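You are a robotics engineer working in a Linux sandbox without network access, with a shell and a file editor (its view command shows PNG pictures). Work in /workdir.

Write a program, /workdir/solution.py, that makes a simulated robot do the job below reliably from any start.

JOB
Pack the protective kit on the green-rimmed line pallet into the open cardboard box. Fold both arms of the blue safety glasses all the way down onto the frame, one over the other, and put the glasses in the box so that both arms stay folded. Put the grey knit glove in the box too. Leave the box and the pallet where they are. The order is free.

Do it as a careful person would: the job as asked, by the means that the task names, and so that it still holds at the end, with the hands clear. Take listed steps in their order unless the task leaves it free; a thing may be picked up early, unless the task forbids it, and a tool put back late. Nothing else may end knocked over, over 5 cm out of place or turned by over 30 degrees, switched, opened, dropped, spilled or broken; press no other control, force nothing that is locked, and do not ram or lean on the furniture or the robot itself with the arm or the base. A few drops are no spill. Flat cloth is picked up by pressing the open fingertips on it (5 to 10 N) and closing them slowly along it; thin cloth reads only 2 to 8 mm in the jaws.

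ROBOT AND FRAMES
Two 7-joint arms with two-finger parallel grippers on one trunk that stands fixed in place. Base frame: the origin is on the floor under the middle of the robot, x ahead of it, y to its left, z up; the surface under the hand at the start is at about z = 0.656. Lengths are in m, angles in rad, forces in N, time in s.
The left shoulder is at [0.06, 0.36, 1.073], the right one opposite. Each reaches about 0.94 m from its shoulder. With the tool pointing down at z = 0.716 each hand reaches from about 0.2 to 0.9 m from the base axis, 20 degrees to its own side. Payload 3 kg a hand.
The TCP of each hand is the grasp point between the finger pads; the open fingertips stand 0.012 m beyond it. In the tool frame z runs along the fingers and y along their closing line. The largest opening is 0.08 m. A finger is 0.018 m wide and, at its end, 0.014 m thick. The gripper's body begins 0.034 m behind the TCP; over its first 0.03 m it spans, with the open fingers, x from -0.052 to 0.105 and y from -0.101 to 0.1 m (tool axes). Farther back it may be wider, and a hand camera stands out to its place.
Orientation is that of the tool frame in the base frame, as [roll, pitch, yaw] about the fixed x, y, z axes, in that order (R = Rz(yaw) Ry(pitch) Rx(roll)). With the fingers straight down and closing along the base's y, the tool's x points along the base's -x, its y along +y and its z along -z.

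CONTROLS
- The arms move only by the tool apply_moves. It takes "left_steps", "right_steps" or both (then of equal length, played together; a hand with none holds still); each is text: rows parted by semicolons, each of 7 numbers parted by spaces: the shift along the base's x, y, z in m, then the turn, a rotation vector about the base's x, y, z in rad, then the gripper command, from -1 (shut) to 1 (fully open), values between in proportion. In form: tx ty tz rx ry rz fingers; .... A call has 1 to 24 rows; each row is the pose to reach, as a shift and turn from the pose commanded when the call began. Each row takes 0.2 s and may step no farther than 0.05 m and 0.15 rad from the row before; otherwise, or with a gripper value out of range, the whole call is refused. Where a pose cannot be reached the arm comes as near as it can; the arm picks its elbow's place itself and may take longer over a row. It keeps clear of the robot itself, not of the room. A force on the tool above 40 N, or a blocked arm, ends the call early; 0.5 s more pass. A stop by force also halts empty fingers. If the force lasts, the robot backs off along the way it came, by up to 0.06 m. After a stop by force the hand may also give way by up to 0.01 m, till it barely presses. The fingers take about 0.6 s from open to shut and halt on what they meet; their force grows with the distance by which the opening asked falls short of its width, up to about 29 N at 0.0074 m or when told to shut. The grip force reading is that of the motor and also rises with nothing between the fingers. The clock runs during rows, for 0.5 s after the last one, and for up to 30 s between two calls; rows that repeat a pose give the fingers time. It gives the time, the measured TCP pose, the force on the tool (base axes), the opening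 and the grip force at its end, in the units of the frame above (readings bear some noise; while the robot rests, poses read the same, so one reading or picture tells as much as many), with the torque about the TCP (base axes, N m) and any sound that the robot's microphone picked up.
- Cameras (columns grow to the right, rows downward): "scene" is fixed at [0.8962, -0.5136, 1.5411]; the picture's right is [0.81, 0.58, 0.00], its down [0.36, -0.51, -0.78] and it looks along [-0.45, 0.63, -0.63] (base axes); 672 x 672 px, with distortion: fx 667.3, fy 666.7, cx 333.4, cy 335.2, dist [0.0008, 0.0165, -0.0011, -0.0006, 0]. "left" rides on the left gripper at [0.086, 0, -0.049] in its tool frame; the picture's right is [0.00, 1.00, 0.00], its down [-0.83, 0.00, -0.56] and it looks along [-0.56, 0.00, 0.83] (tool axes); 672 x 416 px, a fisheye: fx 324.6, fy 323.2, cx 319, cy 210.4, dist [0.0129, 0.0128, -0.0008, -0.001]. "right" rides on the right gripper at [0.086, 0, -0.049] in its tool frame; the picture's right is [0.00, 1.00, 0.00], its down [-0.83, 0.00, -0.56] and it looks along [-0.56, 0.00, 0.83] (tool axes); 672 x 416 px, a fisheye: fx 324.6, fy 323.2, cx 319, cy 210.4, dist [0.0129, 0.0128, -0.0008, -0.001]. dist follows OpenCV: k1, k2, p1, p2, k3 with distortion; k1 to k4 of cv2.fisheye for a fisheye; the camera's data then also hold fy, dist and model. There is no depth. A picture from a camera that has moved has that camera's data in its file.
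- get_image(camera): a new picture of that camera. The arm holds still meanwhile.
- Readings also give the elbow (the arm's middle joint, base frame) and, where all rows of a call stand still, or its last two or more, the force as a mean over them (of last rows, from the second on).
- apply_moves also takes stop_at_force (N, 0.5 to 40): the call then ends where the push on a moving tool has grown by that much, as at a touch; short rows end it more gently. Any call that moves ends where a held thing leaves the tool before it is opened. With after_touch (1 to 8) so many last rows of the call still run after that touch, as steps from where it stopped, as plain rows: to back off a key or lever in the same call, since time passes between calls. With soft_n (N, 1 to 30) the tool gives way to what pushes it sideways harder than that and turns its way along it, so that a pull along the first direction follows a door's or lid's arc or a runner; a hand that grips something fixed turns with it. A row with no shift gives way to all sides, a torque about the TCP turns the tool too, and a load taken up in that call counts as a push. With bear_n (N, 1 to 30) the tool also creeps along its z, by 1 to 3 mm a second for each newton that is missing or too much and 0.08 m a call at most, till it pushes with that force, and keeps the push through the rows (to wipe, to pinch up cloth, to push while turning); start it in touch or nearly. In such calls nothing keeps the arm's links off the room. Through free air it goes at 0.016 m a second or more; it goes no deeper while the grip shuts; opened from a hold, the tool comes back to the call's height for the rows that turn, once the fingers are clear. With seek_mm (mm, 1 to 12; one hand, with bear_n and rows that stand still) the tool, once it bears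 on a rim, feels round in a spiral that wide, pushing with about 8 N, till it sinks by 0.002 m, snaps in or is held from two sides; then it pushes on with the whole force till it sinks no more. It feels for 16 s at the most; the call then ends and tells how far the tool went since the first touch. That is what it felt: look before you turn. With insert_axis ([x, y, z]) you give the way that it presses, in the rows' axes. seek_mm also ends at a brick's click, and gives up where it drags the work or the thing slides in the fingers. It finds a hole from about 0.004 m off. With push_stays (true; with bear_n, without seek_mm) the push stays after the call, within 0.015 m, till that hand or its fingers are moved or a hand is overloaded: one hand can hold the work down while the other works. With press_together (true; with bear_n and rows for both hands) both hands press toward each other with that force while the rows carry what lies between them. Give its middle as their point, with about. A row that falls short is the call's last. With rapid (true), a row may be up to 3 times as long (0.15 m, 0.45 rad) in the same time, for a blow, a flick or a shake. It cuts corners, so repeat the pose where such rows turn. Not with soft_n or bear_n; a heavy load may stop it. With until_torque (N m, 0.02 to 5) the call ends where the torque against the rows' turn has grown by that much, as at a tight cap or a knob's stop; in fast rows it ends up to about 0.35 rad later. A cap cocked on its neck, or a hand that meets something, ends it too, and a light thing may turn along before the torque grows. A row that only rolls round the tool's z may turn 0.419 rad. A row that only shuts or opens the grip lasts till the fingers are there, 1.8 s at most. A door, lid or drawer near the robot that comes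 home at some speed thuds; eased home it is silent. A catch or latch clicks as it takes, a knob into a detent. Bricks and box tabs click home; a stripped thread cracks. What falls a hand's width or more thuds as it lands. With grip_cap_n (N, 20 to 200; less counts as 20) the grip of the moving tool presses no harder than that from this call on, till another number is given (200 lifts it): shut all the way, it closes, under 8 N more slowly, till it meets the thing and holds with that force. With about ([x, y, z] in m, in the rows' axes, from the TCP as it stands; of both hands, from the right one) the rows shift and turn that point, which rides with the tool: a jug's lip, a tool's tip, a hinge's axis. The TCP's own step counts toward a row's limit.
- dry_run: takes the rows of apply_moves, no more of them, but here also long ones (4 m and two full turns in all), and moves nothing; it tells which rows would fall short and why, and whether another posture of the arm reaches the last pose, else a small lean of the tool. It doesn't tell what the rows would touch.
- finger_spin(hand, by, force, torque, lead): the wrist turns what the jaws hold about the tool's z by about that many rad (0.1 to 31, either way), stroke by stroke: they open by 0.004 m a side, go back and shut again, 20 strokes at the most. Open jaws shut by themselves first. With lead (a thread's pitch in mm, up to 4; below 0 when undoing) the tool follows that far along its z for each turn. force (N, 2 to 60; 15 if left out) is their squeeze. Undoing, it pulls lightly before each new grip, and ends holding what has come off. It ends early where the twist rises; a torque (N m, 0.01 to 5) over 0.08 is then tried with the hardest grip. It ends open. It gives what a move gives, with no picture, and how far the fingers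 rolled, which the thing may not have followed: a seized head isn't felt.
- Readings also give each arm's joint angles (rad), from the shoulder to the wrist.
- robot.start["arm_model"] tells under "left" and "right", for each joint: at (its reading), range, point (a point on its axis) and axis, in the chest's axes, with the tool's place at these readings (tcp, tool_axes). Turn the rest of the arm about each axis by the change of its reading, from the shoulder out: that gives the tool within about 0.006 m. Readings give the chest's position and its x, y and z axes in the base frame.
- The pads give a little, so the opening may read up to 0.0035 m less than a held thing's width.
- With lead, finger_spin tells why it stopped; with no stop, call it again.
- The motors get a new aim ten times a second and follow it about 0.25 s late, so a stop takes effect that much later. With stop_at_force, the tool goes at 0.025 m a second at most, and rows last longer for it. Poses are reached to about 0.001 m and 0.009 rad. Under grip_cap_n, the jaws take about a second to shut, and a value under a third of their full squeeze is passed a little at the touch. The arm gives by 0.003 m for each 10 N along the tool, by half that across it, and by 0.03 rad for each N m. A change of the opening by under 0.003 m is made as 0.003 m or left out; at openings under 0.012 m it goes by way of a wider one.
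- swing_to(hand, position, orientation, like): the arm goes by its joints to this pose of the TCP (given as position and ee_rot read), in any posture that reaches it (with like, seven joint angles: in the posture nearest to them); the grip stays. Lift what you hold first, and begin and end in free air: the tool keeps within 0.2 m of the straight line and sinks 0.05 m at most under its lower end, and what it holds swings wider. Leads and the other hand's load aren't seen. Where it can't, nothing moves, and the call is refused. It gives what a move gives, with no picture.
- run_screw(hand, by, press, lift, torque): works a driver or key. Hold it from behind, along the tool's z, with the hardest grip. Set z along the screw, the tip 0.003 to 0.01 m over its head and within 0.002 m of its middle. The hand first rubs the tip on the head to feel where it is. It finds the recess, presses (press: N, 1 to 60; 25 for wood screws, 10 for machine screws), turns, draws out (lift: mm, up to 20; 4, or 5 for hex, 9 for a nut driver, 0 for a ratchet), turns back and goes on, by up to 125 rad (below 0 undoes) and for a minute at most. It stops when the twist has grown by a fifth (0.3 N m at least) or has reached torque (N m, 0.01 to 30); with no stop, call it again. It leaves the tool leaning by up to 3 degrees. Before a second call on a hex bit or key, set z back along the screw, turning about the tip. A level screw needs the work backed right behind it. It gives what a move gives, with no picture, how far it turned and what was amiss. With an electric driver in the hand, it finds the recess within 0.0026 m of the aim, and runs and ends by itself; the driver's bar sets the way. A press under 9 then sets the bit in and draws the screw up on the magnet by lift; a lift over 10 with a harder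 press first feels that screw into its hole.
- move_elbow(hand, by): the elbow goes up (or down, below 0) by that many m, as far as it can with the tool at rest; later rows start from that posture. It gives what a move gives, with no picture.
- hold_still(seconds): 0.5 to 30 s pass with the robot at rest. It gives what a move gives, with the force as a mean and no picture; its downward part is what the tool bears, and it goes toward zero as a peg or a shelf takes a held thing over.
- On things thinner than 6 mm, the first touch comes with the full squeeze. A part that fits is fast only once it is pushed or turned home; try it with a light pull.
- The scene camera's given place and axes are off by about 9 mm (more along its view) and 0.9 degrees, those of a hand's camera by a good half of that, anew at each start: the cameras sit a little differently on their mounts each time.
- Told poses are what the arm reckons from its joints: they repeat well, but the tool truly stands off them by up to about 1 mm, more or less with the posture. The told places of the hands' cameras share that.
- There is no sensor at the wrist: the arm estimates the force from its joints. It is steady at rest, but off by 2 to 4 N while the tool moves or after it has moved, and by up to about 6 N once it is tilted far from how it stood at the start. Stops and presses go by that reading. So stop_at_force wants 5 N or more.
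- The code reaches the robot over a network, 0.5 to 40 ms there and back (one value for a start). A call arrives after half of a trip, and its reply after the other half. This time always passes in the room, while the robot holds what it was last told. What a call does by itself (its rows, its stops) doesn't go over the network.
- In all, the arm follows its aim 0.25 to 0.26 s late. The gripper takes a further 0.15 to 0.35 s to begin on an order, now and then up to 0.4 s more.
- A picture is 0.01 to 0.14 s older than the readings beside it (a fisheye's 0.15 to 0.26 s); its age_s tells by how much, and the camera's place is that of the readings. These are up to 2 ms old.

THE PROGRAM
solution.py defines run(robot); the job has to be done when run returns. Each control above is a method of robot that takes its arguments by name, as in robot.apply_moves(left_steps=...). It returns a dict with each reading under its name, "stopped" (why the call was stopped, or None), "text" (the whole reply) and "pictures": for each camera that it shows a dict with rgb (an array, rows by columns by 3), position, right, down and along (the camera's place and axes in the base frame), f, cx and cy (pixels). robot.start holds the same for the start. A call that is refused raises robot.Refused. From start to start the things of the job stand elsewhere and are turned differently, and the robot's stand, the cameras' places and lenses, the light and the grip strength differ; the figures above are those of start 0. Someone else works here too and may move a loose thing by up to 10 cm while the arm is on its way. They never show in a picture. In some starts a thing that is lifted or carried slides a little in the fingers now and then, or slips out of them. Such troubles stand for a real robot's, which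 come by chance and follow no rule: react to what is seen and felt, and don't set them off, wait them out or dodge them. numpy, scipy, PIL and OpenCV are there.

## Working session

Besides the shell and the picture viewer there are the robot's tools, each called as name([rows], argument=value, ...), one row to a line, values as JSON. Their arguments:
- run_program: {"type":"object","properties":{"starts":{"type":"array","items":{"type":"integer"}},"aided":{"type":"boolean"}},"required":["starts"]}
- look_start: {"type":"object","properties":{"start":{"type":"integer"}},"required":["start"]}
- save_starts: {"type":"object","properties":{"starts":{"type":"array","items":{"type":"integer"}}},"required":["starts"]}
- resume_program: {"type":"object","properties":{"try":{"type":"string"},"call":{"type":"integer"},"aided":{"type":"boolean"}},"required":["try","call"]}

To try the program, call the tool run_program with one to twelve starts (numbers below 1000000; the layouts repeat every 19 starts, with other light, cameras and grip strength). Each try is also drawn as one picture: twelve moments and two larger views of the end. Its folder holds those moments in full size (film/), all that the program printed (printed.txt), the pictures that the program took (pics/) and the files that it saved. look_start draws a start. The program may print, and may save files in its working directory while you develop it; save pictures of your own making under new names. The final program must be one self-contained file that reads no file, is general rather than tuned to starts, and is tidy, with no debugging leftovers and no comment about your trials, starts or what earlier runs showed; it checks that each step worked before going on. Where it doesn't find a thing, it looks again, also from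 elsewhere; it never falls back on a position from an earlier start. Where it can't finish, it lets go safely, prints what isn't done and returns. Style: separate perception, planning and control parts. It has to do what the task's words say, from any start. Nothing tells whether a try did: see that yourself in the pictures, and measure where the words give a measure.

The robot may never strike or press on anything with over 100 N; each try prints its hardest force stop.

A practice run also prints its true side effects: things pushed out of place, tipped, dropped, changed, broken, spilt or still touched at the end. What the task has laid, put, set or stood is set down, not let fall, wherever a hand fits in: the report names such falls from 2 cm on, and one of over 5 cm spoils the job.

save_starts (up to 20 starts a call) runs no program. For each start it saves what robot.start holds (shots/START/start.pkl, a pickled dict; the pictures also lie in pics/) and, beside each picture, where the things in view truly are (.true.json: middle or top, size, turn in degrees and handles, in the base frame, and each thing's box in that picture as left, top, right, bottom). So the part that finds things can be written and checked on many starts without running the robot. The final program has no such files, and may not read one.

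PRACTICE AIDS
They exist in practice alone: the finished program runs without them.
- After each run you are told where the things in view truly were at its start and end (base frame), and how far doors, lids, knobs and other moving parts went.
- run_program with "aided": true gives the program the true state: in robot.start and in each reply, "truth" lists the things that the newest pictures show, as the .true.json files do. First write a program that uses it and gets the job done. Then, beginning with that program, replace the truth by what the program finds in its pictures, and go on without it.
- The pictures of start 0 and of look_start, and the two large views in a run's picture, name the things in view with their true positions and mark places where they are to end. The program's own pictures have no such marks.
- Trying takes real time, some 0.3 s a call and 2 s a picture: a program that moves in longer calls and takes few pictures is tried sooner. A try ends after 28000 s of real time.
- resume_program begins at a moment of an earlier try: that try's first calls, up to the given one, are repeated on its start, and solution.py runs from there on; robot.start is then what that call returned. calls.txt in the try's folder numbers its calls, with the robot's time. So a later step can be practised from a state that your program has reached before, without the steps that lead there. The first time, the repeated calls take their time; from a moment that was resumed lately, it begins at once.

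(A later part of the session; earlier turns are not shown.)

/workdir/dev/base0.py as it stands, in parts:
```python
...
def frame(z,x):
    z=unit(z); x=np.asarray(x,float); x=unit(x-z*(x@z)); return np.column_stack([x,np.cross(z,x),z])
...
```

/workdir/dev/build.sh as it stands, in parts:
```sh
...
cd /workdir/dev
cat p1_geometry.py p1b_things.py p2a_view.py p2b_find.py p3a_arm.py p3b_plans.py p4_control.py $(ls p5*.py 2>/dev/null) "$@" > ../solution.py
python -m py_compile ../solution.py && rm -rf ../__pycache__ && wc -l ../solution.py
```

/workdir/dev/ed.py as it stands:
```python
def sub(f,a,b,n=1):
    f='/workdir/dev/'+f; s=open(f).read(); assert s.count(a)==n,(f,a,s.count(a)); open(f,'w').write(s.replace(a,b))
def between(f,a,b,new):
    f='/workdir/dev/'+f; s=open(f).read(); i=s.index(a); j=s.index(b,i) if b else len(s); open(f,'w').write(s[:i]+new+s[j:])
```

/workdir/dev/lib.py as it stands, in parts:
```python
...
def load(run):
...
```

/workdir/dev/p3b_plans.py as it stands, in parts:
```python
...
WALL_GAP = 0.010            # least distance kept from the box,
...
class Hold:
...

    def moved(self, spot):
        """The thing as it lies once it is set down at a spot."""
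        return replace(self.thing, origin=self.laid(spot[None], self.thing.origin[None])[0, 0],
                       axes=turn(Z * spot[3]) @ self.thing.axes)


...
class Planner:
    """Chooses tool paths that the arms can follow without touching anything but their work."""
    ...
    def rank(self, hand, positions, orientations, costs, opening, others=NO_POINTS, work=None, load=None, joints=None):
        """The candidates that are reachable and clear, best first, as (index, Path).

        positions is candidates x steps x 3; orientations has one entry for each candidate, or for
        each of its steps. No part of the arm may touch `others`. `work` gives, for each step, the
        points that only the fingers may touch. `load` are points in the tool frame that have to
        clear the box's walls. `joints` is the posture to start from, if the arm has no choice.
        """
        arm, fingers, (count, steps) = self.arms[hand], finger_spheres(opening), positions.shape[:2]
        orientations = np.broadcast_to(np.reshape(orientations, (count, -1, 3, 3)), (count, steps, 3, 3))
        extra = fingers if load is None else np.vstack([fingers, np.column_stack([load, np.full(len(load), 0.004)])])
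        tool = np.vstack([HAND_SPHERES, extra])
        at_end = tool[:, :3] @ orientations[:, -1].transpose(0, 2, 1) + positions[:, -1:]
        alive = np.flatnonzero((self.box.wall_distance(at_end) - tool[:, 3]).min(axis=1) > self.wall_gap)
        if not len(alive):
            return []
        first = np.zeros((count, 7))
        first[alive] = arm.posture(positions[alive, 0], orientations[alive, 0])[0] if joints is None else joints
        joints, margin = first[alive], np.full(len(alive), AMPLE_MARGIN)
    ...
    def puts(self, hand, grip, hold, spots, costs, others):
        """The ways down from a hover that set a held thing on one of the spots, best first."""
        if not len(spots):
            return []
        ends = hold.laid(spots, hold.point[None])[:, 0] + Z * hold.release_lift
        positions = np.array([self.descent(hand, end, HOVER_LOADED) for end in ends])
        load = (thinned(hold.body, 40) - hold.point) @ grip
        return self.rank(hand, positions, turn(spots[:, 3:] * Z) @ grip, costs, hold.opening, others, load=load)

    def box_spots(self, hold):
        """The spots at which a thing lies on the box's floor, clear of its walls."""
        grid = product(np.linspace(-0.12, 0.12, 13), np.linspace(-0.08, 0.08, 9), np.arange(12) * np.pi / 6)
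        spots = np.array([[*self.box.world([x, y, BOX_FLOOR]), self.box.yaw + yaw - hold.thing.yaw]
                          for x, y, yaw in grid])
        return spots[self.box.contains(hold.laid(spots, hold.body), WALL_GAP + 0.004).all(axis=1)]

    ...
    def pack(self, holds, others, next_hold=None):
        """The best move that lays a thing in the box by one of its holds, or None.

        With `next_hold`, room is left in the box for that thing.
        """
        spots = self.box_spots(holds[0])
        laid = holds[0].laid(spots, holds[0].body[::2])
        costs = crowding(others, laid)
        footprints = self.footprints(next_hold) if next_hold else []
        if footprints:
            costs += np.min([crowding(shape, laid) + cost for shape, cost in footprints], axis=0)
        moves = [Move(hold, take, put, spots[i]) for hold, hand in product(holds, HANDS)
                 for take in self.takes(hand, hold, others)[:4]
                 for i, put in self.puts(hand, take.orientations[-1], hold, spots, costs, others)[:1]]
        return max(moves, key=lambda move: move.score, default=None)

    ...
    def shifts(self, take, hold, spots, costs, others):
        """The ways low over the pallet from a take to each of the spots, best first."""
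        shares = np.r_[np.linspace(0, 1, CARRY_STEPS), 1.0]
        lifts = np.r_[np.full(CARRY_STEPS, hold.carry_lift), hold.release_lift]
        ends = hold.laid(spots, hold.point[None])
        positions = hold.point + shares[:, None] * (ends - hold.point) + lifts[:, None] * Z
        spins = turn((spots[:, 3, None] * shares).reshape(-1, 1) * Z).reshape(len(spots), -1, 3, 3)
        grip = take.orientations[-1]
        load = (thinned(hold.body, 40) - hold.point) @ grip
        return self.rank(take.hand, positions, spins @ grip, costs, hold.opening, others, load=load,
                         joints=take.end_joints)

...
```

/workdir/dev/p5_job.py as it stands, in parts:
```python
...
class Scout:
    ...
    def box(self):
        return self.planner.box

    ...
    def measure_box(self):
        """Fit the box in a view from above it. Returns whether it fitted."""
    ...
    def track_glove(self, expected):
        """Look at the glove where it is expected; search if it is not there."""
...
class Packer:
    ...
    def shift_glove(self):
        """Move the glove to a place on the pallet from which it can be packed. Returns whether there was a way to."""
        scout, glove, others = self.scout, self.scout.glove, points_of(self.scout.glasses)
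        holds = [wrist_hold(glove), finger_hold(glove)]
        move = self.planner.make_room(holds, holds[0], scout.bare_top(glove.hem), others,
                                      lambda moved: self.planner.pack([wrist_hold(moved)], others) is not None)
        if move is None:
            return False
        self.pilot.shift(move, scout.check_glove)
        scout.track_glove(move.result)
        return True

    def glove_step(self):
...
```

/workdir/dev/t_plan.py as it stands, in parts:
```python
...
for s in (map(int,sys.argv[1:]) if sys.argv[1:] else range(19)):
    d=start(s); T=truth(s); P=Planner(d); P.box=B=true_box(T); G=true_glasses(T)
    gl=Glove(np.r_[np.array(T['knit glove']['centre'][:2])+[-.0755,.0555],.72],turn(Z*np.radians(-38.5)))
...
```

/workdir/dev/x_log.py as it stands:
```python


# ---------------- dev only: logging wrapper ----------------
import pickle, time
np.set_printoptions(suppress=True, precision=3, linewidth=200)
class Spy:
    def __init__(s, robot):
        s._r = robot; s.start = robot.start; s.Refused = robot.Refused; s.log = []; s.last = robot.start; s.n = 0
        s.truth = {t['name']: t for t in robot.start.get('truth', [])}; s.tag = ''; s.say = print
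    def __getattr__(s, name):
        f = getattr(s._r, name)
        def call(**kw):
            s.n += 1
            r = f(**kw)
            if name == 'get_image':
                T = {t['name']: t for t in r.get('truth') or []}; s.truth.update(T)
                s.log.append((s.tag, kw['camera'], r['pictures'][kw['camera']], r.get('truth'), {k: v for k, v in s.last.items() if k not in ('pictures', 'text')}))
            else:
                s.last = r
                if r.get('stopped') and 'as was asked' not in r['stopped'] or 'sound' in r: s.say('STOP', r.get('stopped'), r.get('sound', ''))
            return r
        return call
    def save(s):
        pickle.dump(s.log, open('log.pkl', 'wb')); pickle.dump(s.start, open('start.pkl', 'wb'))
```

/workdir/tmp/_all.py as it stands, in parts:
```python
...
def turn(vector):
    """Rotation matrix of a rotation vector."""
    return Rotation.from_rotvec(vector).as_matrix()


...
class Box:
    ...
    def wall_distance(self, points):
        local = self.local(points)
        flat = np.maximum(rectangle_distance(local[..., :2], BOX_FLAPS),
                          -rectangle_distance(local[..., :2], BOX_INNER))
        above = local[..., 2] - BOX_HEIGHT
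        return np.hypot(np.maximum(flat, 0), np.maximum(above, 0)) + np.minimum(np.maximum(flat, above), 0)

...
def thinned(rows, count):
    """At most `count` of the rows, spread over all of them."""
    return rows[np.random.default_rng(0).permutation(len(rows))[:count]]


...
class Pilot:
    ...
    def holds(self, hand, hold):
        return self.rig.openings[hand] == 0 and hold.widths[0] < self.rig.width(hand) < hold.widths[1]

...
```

View /workdir/tmp/lay.png

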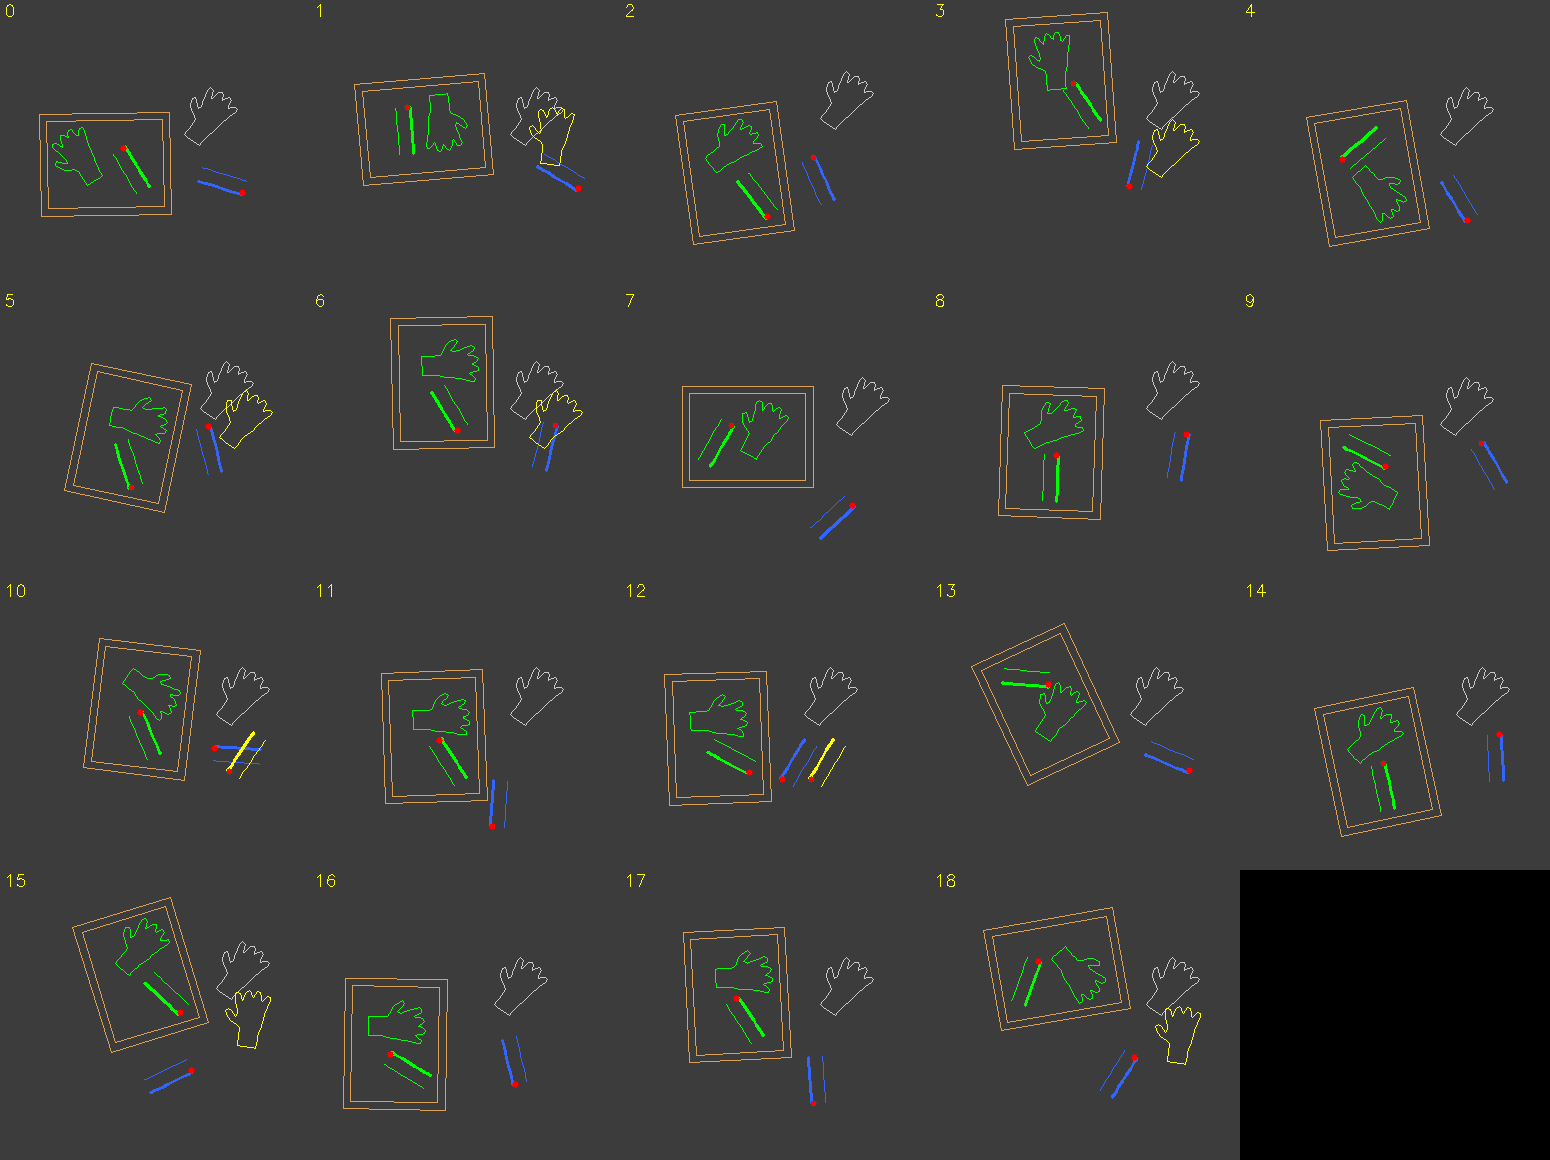

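```bash
cd /workdir/dev; python - <<'E'
from ed import *
sub('p3b_plans.py','''`load` are points in the tool frame that have to
        clear''','''`load` are spheres in the tool frame that have to
        clear''')
sub('p3b_plans.py','np.vstack([fingers, np.column_stack([load, np.full(len(load), 0.004)])])','np.vstack([fingers, load])')
sub('p3b_plans.py','''    def moved(self, spot):''','''    def load(self, grip, radius=0.004):
        """The thing as spheres in the tool frame."""
        points = (thinned(self.body, 40) - self.point) @ grip
        return np.column_stack([points, np.full(len(points), radius)])

    def moved(self, spot):''')
sub('p3b_plans.py','''        load = (thinned(hold.body, 40) - hold.point) @ grip
        return self.rank(hand, positions, turn(spots[:, 3:] * Z) @ grip, costs, hold.opening, others, load=load)''','''        orientations = turn(spots[:, 3:] * Z) @ grip
        return self.rank(hand, positions, orientations, costs, hold.opening, others, load=hold.load(grip))''')
sub('p3b_plans.py','''        load = (thinned(hold.body, 40) - hold.point) @ grip
''','''        load = hold.load(grip, min(0.004, self.box.wall_distance(hold.body).min() - self.wall_gap - 0.003))
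''')
sub('p3b_plans.py','''"""The ways low over the pallet from a take to each of the spots, best first."""''','''"""The ways low over the pallet from a take to each of the spots, best first.

        A thing that lies close to the box may start out as close as it is.
        """''')
sub('p3b_plans.py','''        spots = self.box_spots(holds[0])
''','''        if self.box.wall_distance(holds[0].body).min() < 0:        # it would catch on a flap
            return None
        spots = self.box_spots(holds[0])
''')
sub('p5_job.py','''        scout.track_glove(move.result)
        return True''','''        scout.track_glove(move.result)
        scout.measure_box()                         # the pallet rolls easily
        return True''')
sub('t_plan.py','P=Planner(d);','P=Planner(d); P.wall_gap=float(__import__("os").environ.get("GAP",WALL_GAP));')
E
GAP=.013 python t_plan.py 11 | cut -c1-100; ./build.sh x_log.py x_trace.py
```

```text
11 SHIFT r-23r 56 fold r 16r 20 | glasses r 17r  8L | glove r 17r -3 t 4.3 3.9 0.4
1885 ../solution.py
```

run_program(starts=[0,4,7,8,12,13,15,18], aided=true)

```text
start 0: the program ran to its end; ended at 209 s after 119 calls; force stops 0; side effects: none; picture: runs/013_start0/film.png
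truly, at the start (base frame, m): glasses left arm middle [0.454, -0.209, 0.82], turned to 0.0 degrees (shut 0.0, open 88.0); glasses right arm middle [0.487, -0.069, 0.82], turned to 0.0 degrees (shut 0.0, open 88.0); safety glasses middle [0.485, -0.143, 0.74], turned 73.0 degrees; open carton top [0.538, 0.222, 0.726], turned 91.0 degrees; knit glove middle [0.688, -0.103, 0.733]; open cardboard box middle [0.541, 0.224, 0.84], turned 91.0 degrees
truly, at the end (base frame, m): glasses left arm middle [0.534, 0.138, 0.769], turned to 88.0 degrees (shut 0.0, open 88.0); glasses right arm middle [0.517, 0.117, 0.769], turned to 88.0 degrees (shut 0.0, open 88.0); safety glasses middle [0.518, 0.141, 0.746], turned -148.0 degrees; open carton top [0.538, 0.222, 0.726], turned 91.0 degrees; knit glove middle [0.562, 0.305, 0.739]; open cardboard box middle [0.541, 0.224, 0.84], turned 91.0 degrees
truly, parts that move: glasses left arm turns from 0 (shut) to 88 (open) degrees: 0 at the start, 0 to 88 on the way, 88 at the end; glasses right arm turns from 0 (shut) to 88 (open) degrees: 0 at the start, 0 to 88 on the way, 88 at the end; first pallet turntable turns from 0 (shut) to 360 (open) degrees: 0 at the start, 0 to 0 on the way, 0 at the end; conveyor roller turns from 0 (shut) to 360 (open) degrees: 0 at the start, 0 to 0 on the way, 0 at the end; conveyor roller turns from 0 (shut) to 360 (open) degrees: 0 at the start, 0 to 0 on the way, 0 at the end; conveyor roller turns from 0 (shut) to 360 (open) degrees: 0 at the start, 0 to 0 on the way, 0 at the end; conveyor roller turns from 0 (shut) to 360 (open) degrees: 0 at the start, 0 to 0 on the way, 0 at the end; conveyor roller turns from 0 (shut) to 360 (open) degrees: 0 at the start, 0 to 0 on the way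, 0 at the end
The glasses are folded and packed, and so is the glove.

start 4: the program ran to its end; ended at 299 s after 162 calls; force stops 0; side effects: none; picture: runs/013_start4/film.png
truly, at the start (base frame, m): glasses left arm middle [0.364, -0.162, 0.82], turned to 0.0 degrees (shut 0.0, open 88.0); glasses right arm middle [0.482, -0.08, 0.82], turned to 0.0 degrees (shut 0.0, open 88.0); safety glasses middle [0.431, -0.134, 0.74], turned 31.0 degrees; open carton top [0.51, 0.152, 0.726], turned -170.0 degrees; knit glove middle [0.688, -0.153, 0.733]; open cardboard box middle [0.507, 0.154, 0.84], turned -170.0 degrees
truly, at the end (base frame, m): glasses left arm middle [0.589, 0.18, 0.769], turned to 88.0 degrees (shut 0.0, open 88.0); glasses right arm middle [0.612, 0.166, 0.772], turned to 84.8 degrees (shut 0.0, open 88.0); safety glasses middle [0.588, 0.163, 0.746], turned -50.0 degrees; open carton top [0.51, 0.152, 0.726], turned -170.0 degrees; knit glove middle [0.45, 0.115, 0.739]; open cardboard box middle [0.507, 0.154, 0.84], turned -170.0 degrees
truly, parts that move: glasses left arm turns from 0 (shut) to 88 (open) degrees: 0 at the start, 0 to 88 on the way, 88 at the end; glasses right arm turns from 0 (shut) to 88 (open) degrees: 0 at the start, 0 to 84.8 on the way, 84.8 at the end; first pallet turntable turns from 0 (shut) to 360 (open) degrees: 0 at the start, 0 to 0 on the way, 0 at the end; conveyor roller turns from 0 (shut) to 360 (open) degrees: 0 at the start, 0 to 0.1 on the way, 0.1 at the end; conveyor roller turns from 0 (shut) to 360 (open) degrees: 0 at the start, 0 to 0.1 on the way, 0.1 at the end; conveyor roller turns from 0 (shut) to 360 (open) degrees: 0 at the start, 0 to 0.1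 on the way, 0.1 at the end; conveyor roller turns from 0 (shut) to 360 (open) degrees: 0 at the start, 0 to 0 on the way, 0 at the end; conveyor roller turns from 0 (shut) to 360 (open) degrees: 0 at the start, 0 to 0.1 on the way, 0.1 at the end
The glasses are folded and packed, and so is the glove.

start 7: the program ran to its end; ended at 256 s after 140 calls; force stops 0; side effects: none; picture: runs/013_start7/film.png
truly, at the start (base frame, m): glasses left arm middle [0.382, -0.173, 0.82], turned to 0.0 degrees (shut 0.0, open 88.0); glasses right arm middle [0.278, -0.073, 0.82], turned to 0.0 degrees (shut 0.0, open 88.0); safety glasses middle [0.341, -0.113, 0.74], turned 133.0 degrees; open carton top [0.592, 0.152, 0.726], turned -90.0 degrees; knit glove middle [0.688, -0.203, 0.733]; open cardboard box middle [0.589, 0.15, 0.84], turned -90.0 degrees
truly, at the end (base frame, m): glasses left arm middle [0.579, 0.241, 0.769], turned to 88.0 degrees (shut 0.0, open 88.0); glasses right arm middle [0.553, 0.246, 0.769], turned to 88.0 degrees (shut 0.0, open 88.0); safety glasses middle [0.574, 0.257, 0.746], turned 151.0 degrees; open carton top [0.592, 0.152, 0.726], turned -91.0 degrees; knit glove middle [0.625, 0.109, 0.739]; open cardboard box middle [0.589, 0.15, 0.84], turned -91.0 degrees
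truly, parts that move: glasses left arm turns from 0 (shut) to 88 (open) degrees: 0 at the start, 0 to 88 on the way, 88 at the end; glasses right arm turns from 0 (shut) to 88 (open) degrees: 0 at the start, 0 to 88 on the way, 88 at the end; second core drill carriage lock turns from 0 (shut) to 180 (open) degrees: 0 at the start, 0 to 0 on the way, 0 at the end; first pallet turntable turns from 0 (shut) to 360 (open) degrees: 0 at the start, 0 to 0 on the way, -0 at the end; conveyor roller turns from 0 (shut) to 360 (open) degrees: 0 at the start, 0 to 0.1 on the way, 0.1 at the end; conveyor roller turns from 0 (shut) to 360 (open) degrees: 0 at the start, 0 to 0.1 on the way, 0.1 at the end; conveyor roller turns from 0 (shut) to 360 (open) degrees: 0 at the start, 0 to 0.1 on the way, 0.1 at the end; conveyor roller turns from 0 (shut) to 360 (open) degrees: 0 at the start, 0 to 0 on the way, 0 at the end
The glasses are folded and packed, and so is the glove.

start 8: the program ran to its end; ended at 212 s after 121 calls; force stops 0; side effects: none; picture: runs/013_start8/film.png
truly, at the start (base frame, m): glasses left arm middle [0.601, -0.248, 0.82], turned to 0.0 degrees (shut 0.0, open 88.0); glasses right arm middle [0.458, -0.23, 0.82], turned to 0.0 degrees (shut 0.0, open 88.0); safety glasses middle [0.532, -0.224, 0.74], turned 170.0 degrees; open carton top [0.544, 0.172, 0.726], turned -2.0 degrees; knit glove middle [0.738, -0.203, 0.733]; open cardboard box middle [0.546, 0.169, 0.84], turned -2.0 degrees
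truly, at the end (base frame, m): glasses left arm middle [0.478, 0.166, 0.769], turned to 88.0 degrees (shut 0.0, open 88.0); glasses right arm middle [0.453, 0.158, 0.769], turned to 88.0 degrees (shut 0.0, open 88.0); safety glasses middle [0.466, 0.177, 0.746], turned 179.0 degrees; open carton top [0.544, 0.172, 0.726], turned -2.0 degrees; knit glove middle [0.631, 0.163, 0.739]; open cardboard box middle [0.546, 0.169, 0.84], turned -2.0 degrees
truly, parts that move: glasses left arm turns from 0 (shut) to 88 (open) degrees: 0 at the start, 0 to 88 on the way, 88 at the end; glasses right arm turns from 0 (shut) to 88 (open) degrees: 0 at the start, 0 to 88 on the way, 88 at the end; first pallet turntable turns from 0 (shut) to 360 (open) degrees: 0 at the start, 0 to 0 on the way, -0 at the end; conveyor roller turns from 0 (shut) to 360 (open) degrees: 0 at the start, 0 to 0 on the way, 0 at the end; conveyor roller turns from 0 (shut) to 360 (open) degrees: 0 at the start, 0 to 0 on the way, 0 at the end; conveyor roller turns from 0 (shut) to 360 (open) degrees: 0 at the start, 0 to 0 on the way, 0 at the end; conveyor roller turns from 0 (shut) to 360 (open) degrees: 0 at the start, 0 to 0 on the way, 0 at the end; conveyor roller turns from 0 (shut) to 360 (open) degrees: 0 at the start, 0 to 0 on the way, 0 at the end
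The glasses are folded and packed, and so is the glove.

start 12: the program ran to its end; ended at 253 s after 146 calls; force stops 0; side effects: none; picture: runs/013_start12/film.png
truly, at the start (base frame, m): glasses left arm middle [0.425, 0.04, 0.82], turned to 0.0 degrees (shut 0.0, open 88.0); glasses right arm middle [0.552, -0.028, 0.82], turned to 0.0 degrees (shut 0.0, open 88.0); safety glasses middle [0.481, -0.007, 0.74], turned -31.0 degrees; open carton top [0.557, 0.245, 0.726], turned -178.0 degrees; knit glove middle [0.688, -0.103, 0.733]; open cardboard box middle [0.555, 0.248, 0.84], turned -178.0 degrees
truly, at the end (base frame, m): glasses left arm middle [0.492, 0.219, 0.769], turned to 88.0 degrees (shut 0.0, open 88.0); glasses right arm middle [0.476, 0.198, 0.769], turned to 88.0 degrees (shut 0.0, open 88.0); safety glasses middle [0.475, 0.221, 0.746], turned -146.0 degrees; open carton top [0.557, 0.245, 0.726], turned -178.0 degrees; knit glove middle [0.657, 0.232, 0.739]; open cardboard box middle [0.555, 0.248, 0.84], turned -178.0 degrees
truly, parts that move: glasses left arm turns from 0 (shut) to 88 (open) degrees: 0 at the start, 0 to 88 on the way, 88 at the end; glasses right arm turns from 0 (shut) to 88 (open) degrees: 0 at the start, 0 to 88 on the way, 88 at the end; first pallet turntable turns from 0 (shut) to 360 (open) degrees: 0 at the start, 0 to 0 on the way, -0 at the end; conveyor roller turns from 0 (shut) to 360 (open) degrees: 0 at the start, 0 to 0 on the way, 0 at the end; conveyor roller turns from 0 (shut) to 360 (open) degrees: 0 at the start, 0 to 0 on the way, 0 at the end; conveyor roller turns from 0 (shut) to 360 (open) degrees: 0 at the start, 0 to 0 on the way, 0 at the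 end; conveyor roller turns from 0 (shut) to 360 (open) degrees: 0 at the start, 0 to 0 on the way, 0 at the end; conveyor roller turns from 0 (shut) to 360 (open) degrees: 0 at the start, 0 to 0 on the way, 0 at the end
The glasses are folded and packed, and so is the glove.

start 13: the program ran to its end; ended at 247 s after 137 calls; force stops 0; side effects: none; picture: runs/013_start13/film.png
truly, at the start (base frame, m): glasses left arm middle [0.459, -0.26, 0.82], turned to 0.0 degrees (shut 0.0, open 88.0); glasses right arm middle [0.507, -0.124, 0.82], turned to 0.0 degrees (shut 0.0, open 88.0); safety glasses middle [0.497, -0.198, 0.74], turned 67.0 degrees; open carton top [0.663, 0.19, 0.726], turned -155.0 degrees; knit glove middle [0.688, -0.153, 0.733]; open cardboard box middle [0.66, 0.192, 0.84], turned -155.0 degrees
truly, at the end (base frame, m): glasses left arm middle [0.734, 0.239, 0.769], turned to 88.0 degrees (shut 0.0, open 88.0); glasses right arm middle [0.727, 0.264, 0.769], turned to 88.0 degrees (shut 0.0, open 88.0); safety glasses middle [0.746, 0.251, 0.746], turned 87.0 degrees; open carton top [0.663, 0.19, 0.726], turned -155.0 degrees; knit glove middle [0.644, 0.148, 0.739]; open cardboard box middle [0.66, 0.192, 0.84], turned -155.0 degrees
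truly, parts that move: glasses left arm turns from 0 (shut) to 88 (open) degrees: 0 at the start, 0 to 88 on the way, 88 at the end; glasses right arm turns from 0 (shut) to 88 (open) degrees: 0 at the start, 0 to 88 on the way, 88 at the end; first pallet turntable turns from 0 (shut) to 360 (open) degrees: 0 at the start, 0 to 0 on the way, 0 at the end; conveyor roller turns from 0 (shut) to 360 (open) degrees: 0 at the start, 0 to 0 on the way, 0 at the end; conveyor roller turns from 0 (shut) to 360 (open) degrees: 0 at the start, 0 to 0.1 on the way, 0.1 at the end; conveyor roller turns from 0 (shut) to 360 (open) degrees: 0 at the start, 0 to 0 on the way, 0 at the end; conveyor roller turns from 0 (shut) to 360 (open) degrees: 0 at the start, 0 to 0 on the way, 0 at the end; conveyor roller turns from 0 (shut) to 360 (open) degrees: 0 at the start, 0 to 0 on the way, 0 at the end
The glasses are folded and packed, and so is the glove.

start 15: the program ran to its end; ended at 260 s after 152 calls; force stops 0; side effects: none; picture: runs/013_start15/film.png
truly, at the start (base frame, m): glasses left arm middle [0.428, -0.044, 0.82], turned to 0.0 degrees (shut 0.0, open 88.0); glasses right arm middle [0.359, 0.081, 0.82], turned to 0.0 degrees (shut 0.0, open 88.0); safety glasses middle [0.407, 0.025, 0.74], turned 116.0 degrees; open carton top [0.724, 0.112, 0.726], turned -163.0 degrees; knit glove middle [0.738, -0.203, 0.733]; open cardboard box middle [0.721, 0.114, 0.84], turned -163.0 degrees
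truly, at the end (base frame, m): glasses left arm middle [0.65, 0.027, 0.769], turned to 88.0 degrees (shut 0.0, open 88.0); glasses right arm middle [0.662, 0.051, 0.769], turned to 88.0 degrees (shut 0.0, open 88.0); safety glasses middle [0.667, 0.029, 0.746], turned 46.0 degrees; open carton top [0.725, 0.112, 0.726], turned -163.0 degrees; knit glove middle [0.816, 0.148, 0.739]; open cardboard box middle [0.722, 0.114, 0.84], turned -163.0 degrees
truly, parts that move: glasses left arm turns from 0 (shut) to 88 (open) degrees: 0 at the start, 0 to 88 on the way, 88 at the end; glasses right arm turns from 0 (shut) to 88 (open) degrees: 0 at the start, 0 to 88 on the way, 88 at the end; second core drill carriage lock turns from 0 (shut) to 180 (open) degrees: 0 at the start, 0 to 0 on the way, 0 at the end; first pallet turntable turns from 0 (shut) to 360 (open) degrees: 0 at the start, 0 to 0 on the way, -0 at the end; conveyor roller turns from 0 (shut) to 360 (open) degrees: 0 at the start, 0 to 0.2 on the way, 0.2 at the end; conveyor roller turns from 0 (shut) to 360 (open) degrees: 0 at the start, 0 to 0.1 on the way, 0.1 at the end; conveyor roller turns from 0 (shut) to 360 (open) degrees: 0 at the start, 0 to 0.2 on the way, 0.2 at the end; conveyor roller turns from 0 (shut) to 360 (open) degrees: 0 at the start, 0 to 0.2 on the way, 0.2 at the end
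The glasses are folded and packed, and so is the glove.

start 18: the program ran to its end; ended at 272 s after 152 calls; force stops 0; side effects: none; picture: runs/013_start18/film.png
truly, at the start (base frame, m): glasses left arm middle [0.468, -0.085, 0.82], turned to 0.0 degrees (shut 0.0, open 88.0); glasses right arm middle [0.342, -0.016, 0.82], turned to 0.0 degrees (shut 0.0, open 88.0); safety glasses middle [0.413, -0.038, 0.74], turned 148.0 degrees; open carton top [0.741, 0.155, 0.726], turned 100.0 degrees; knit glove middle [0.688, -0.203, 0.733]; open cardboard box middle [0.743, 0.158, 0.84], turned 100.0 degrees
truly, at the end (base frame, m): glasses left arm middle [0.748, 0.072, 0.769], turned to 88.0 degrees (shut 0.0, open 88.0); glasses right arm middle [0.734, 0.049, 0.769], turned to 88.0 degrees (shut 0.0, open 88.0); safety glasses middle [0.731, 0.072, 0.746], turned -139.0 degrees; open carton top [0.741, 0.155, 0.726], turned 100.0 degrees; knit glove middle [0.701, 0.212, 0.739]; open cardboard box middle [0.743, 0.158, 0.84], turned 100.0 degrees; second core drill carriage lock middle [0.554, 0.808, 1.094], turned to 0.0 degrees (shut 0.0, open 180.0); second core drill switch middle [0.682, 0.813, 1.236], turned to -25.0 degrees (shut -25.0, open 25.0)
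truly, parts that move: glasses left arm turns from 0 (shut) to 88 (open) degrees: 0 at the start, 0 to 88 on the way, 88 at the end; glasses right arm turns from 0 (shut) to 88 (open) degrees: 0 at the start, 0 to 88 on the way, 88 at the end; second core drill switch turns from -25 (shut) to 25 (open) degrees: -25 at the start, -25 to -25 on the way, -25 at the end; first pallet turntable turns from 0 (shut) to 360 (open) degrees: 0 at the start, 0 to 0 on the way, -0 at the end; conveyor roller turns from 0 (shut) to 360 (open) degrees: 0 at the start, 0 to 0.1 on the way, 0.1 at the end; conveyor roller turns from 0 (shut) to 360 (open) degrees: 0 at the start, 0 to 0.1 on the way, 0.1 at the end; conveyor roller turns from 0 (shut) to 360 (open) degrees: 0 at the start, 0 to 0.1 on the way, 0.1 at the end; second core drill carriage lock turns from 0 (shut) to 180 (open) degrees: 0 at the start, 0 to 0 on the way, 0 at the end
The glasses are folded and packed, and so is the glove.
```

```bash
cd /workdir; wc -l dev/*.py; ls runs | tail -12
```

```text
    44 dev/base0.py
     8 dev/common.py
     4 dev/ed.py
    16 dev/feas.py
    55 dev/fit0.py
    28 dev/fit1.py
    39 dev/fit2.py
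    17 dev/fit3.py
    20 dev/iktest.py
    12 dev/kin0.py
    32 dev/lib.py
    13 dev/mont.py
    36 dev/ov0.py
   132 dev/p1_geometry.py
   111 dev/p1b_things.py
   166 dev/p2a_view.py
   348 dev/p2b_find.py
   116 dev/p3a_arm.py
   375 dev/p3b_plans.py
   221 dev/p4_control.py
   331 dev/p5_job.py
    13 dev/t_cal.py
    19 dev/t_col.py
    17 dev/t_lay.py
    13 dev/t_mask.py
    29 dev/t_plan.py
    12 dev/t_start.py
    17 dev/t_x.py
    12 dev/t_y.py
    24 dev/x_exp.py
    24 dev/x_log.py
    61 dev/x_trace.py
  2365 total
012_start21
012_start24
012_start28
012_start6
013_start0
013_start12
013_start13
013_start15
013_start18
013_start4
013_start7
013_start8
```

```bash
cd /workdir; cat dev/tr.sh; dev/tr.sh 013_start4 0 | cut -c1-220 | head -150
```

```text
#!/bin/bash
# compact trace: tr.sh run [from_time] [to_time]
awk -v a=${2:-0} -v b=${3:-9999} '$1+0>=a && $1+0<=b' /workdir/runs/$1/trace.txt | grep -v "examine_gl\|  check_gl.* TRUE" | sed 's/  */ /g; s/; the commanded pose.*//; s/up\[ *-*0\.[0-9]* *-*0\.0*[0-9] *1\. *\]//; s/up\[ *-*0\. *-*0\. *1\. *\]//' | cut -c1-170
 0.0 #0 spot_box True B[0.5 0.148 0.72 ] y8.9 TRUE [0.51, 0.152, 0.726] y-170.0
 16.1 #13 find_glasses G[ 0.431 -0.135 0.72 ] y31  f[0.2 0.1] TRUE [0.431, -0.134, 0.74] y31.0 tilt0 f[0.0, 0.0] pic3
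 33.1 #26 find_glasses G[ 0.431 -0.134 0.72 ] y31  f[-0.1 -0.4] TRUE [0.431, -0.134, 0.74] y31.0 tilt0 f[0.0, 0.0] pic6
 38.6 #30 measure_box True B[0.511 0.152 0.72 ] y9.5 TRUE [0.51, 0.152, 0.726] y-170.0
 46.7 #35 track_glove V[ 0.61 -0.1 0.72] y-39 t1 mid[ 0.68 -0.149 0.72 ] TRUE [0.688, -0.153, 0.733] pic8
 46.7 #35 >fold l[[ 0.419 -0.131 1.035] s14]
 61.3 #44 feel False left0.0005 F[0.2, 0.4, 4.0] w0.0000 clr83
 71.5 #46 feel False left0.0016 F[-2.1, 0.4, 7.8] w0.0000 clr41
 85.4 #52 track_glasses off1mm/-2d G[ 0.429 -0.134 0.72 ] y29  f[86.3 0.3] TRUE [0.43, -0.134, 0.74] y30.0 tilt0 f[88.0, 0.0] pic11
 85.4 #52 >fold l[[ 0.414 -0.132 1.035] s14]
102.3 #60 feel False left0.0005 F[-0.9, 1.8, 4.3] w0.0000 clr35
110.7 #62 feel True left0.0031 F[-0.9, 3.8, 4.9] w0.0000 clr36
124.8 #68 track_glasses off1mm/-0d G[ 0.43 -0.135 0.72 ] y29  f[86.1 0. ] TRUE [0.431, -0.134, 0.74] y29.0 tilt0 f[88.0, 0.0] pic14
124.8 #68 >fold l[[ 0.431 -0.119 1.035] s3]
135.3 #76 feel False left0.0003 F[0.3, 0.4, 5.2] w0.0000 clr29
144.8 #78 feel True left0.0052 F[-0.8, 0.1, 5.9] w0.0000 clr61
154.2 #84 track_glasses off3mm/3d G[ 0.431 -0.132 0.72 ] y32  f[87.5 83.5] TRUE [0.432, -0.133, 0.74] y32.0 tilt0 f[88.0, 84.4] pic17
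154.2 #84 >carry r[[ 0.387 -0.16 0.741] s16]r[[0.557 0.205 0.748] s21] at[-0.052 -0. 0.021] turn-83
176.1 #93 feel False left0.0005 F[0.4, 0.0, 3.3] w0.0699 clr29
178.6 #95 check_grip w0.0378 z0.741
183.9 #96 check_grip w0.0375 z1.101
193.5 #100 check_grip w0.0375 z0.768
196.0 #101 feel False left0.0002 F[0.6, 1.6, 2.1] w0.0375 clr25
236.8 #132 find_glasses G[0.589 0.162 0.727] y-50  f[89.8 85.6] TRUE [0.588, 0.163, 0.746] y-50.0 tilt0 f[88.0, 84.8] pic27
236.8 #132 track_glasses off3mm/0d G[0.589 0.162 0.727] y-50  f[89.8 85.6] TRUE [0.588, 0.163, 0.746] y-50.0 tilt0 f[88.0, 84.8] pic27
236.8 #132 >carry r[[ 0.644 -0.127 0.737] s16]r[[0.485 0.153 0.755] s3] at[0.043 0. 0.017] turn-102
254.3 #141 feel False left0.0003 F[-1.2, 0.8, 3.2] w0.0797 clr33
257.8 #143 check_grip w0.0086 z0.737
263.1 #144 check_grip w0.0086 z1.100
272.8 #148 check_grip w0.0086 z0.775
275.5 #149 feel False left0.0005 F[-0.6, -0.4, 2.8] w0.0086 clr21
287.3 #156 track_glove off4mm/0d V[0.522 0.18 0.726] y-140 t1 mid[0.46 0.121 0.726] TRUE [0.45, 0.115, 0.739] pic31
295.5 #161 track_glasses off1mm/0d G[0.589 0.163 0.726] y-50  f[88.7 84.6] TRUE [0.588, 0.163, 0.746] y-50.0 tilt0 f[88.0, 84.8] pic32
298.6 #162 END cpu 18
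```

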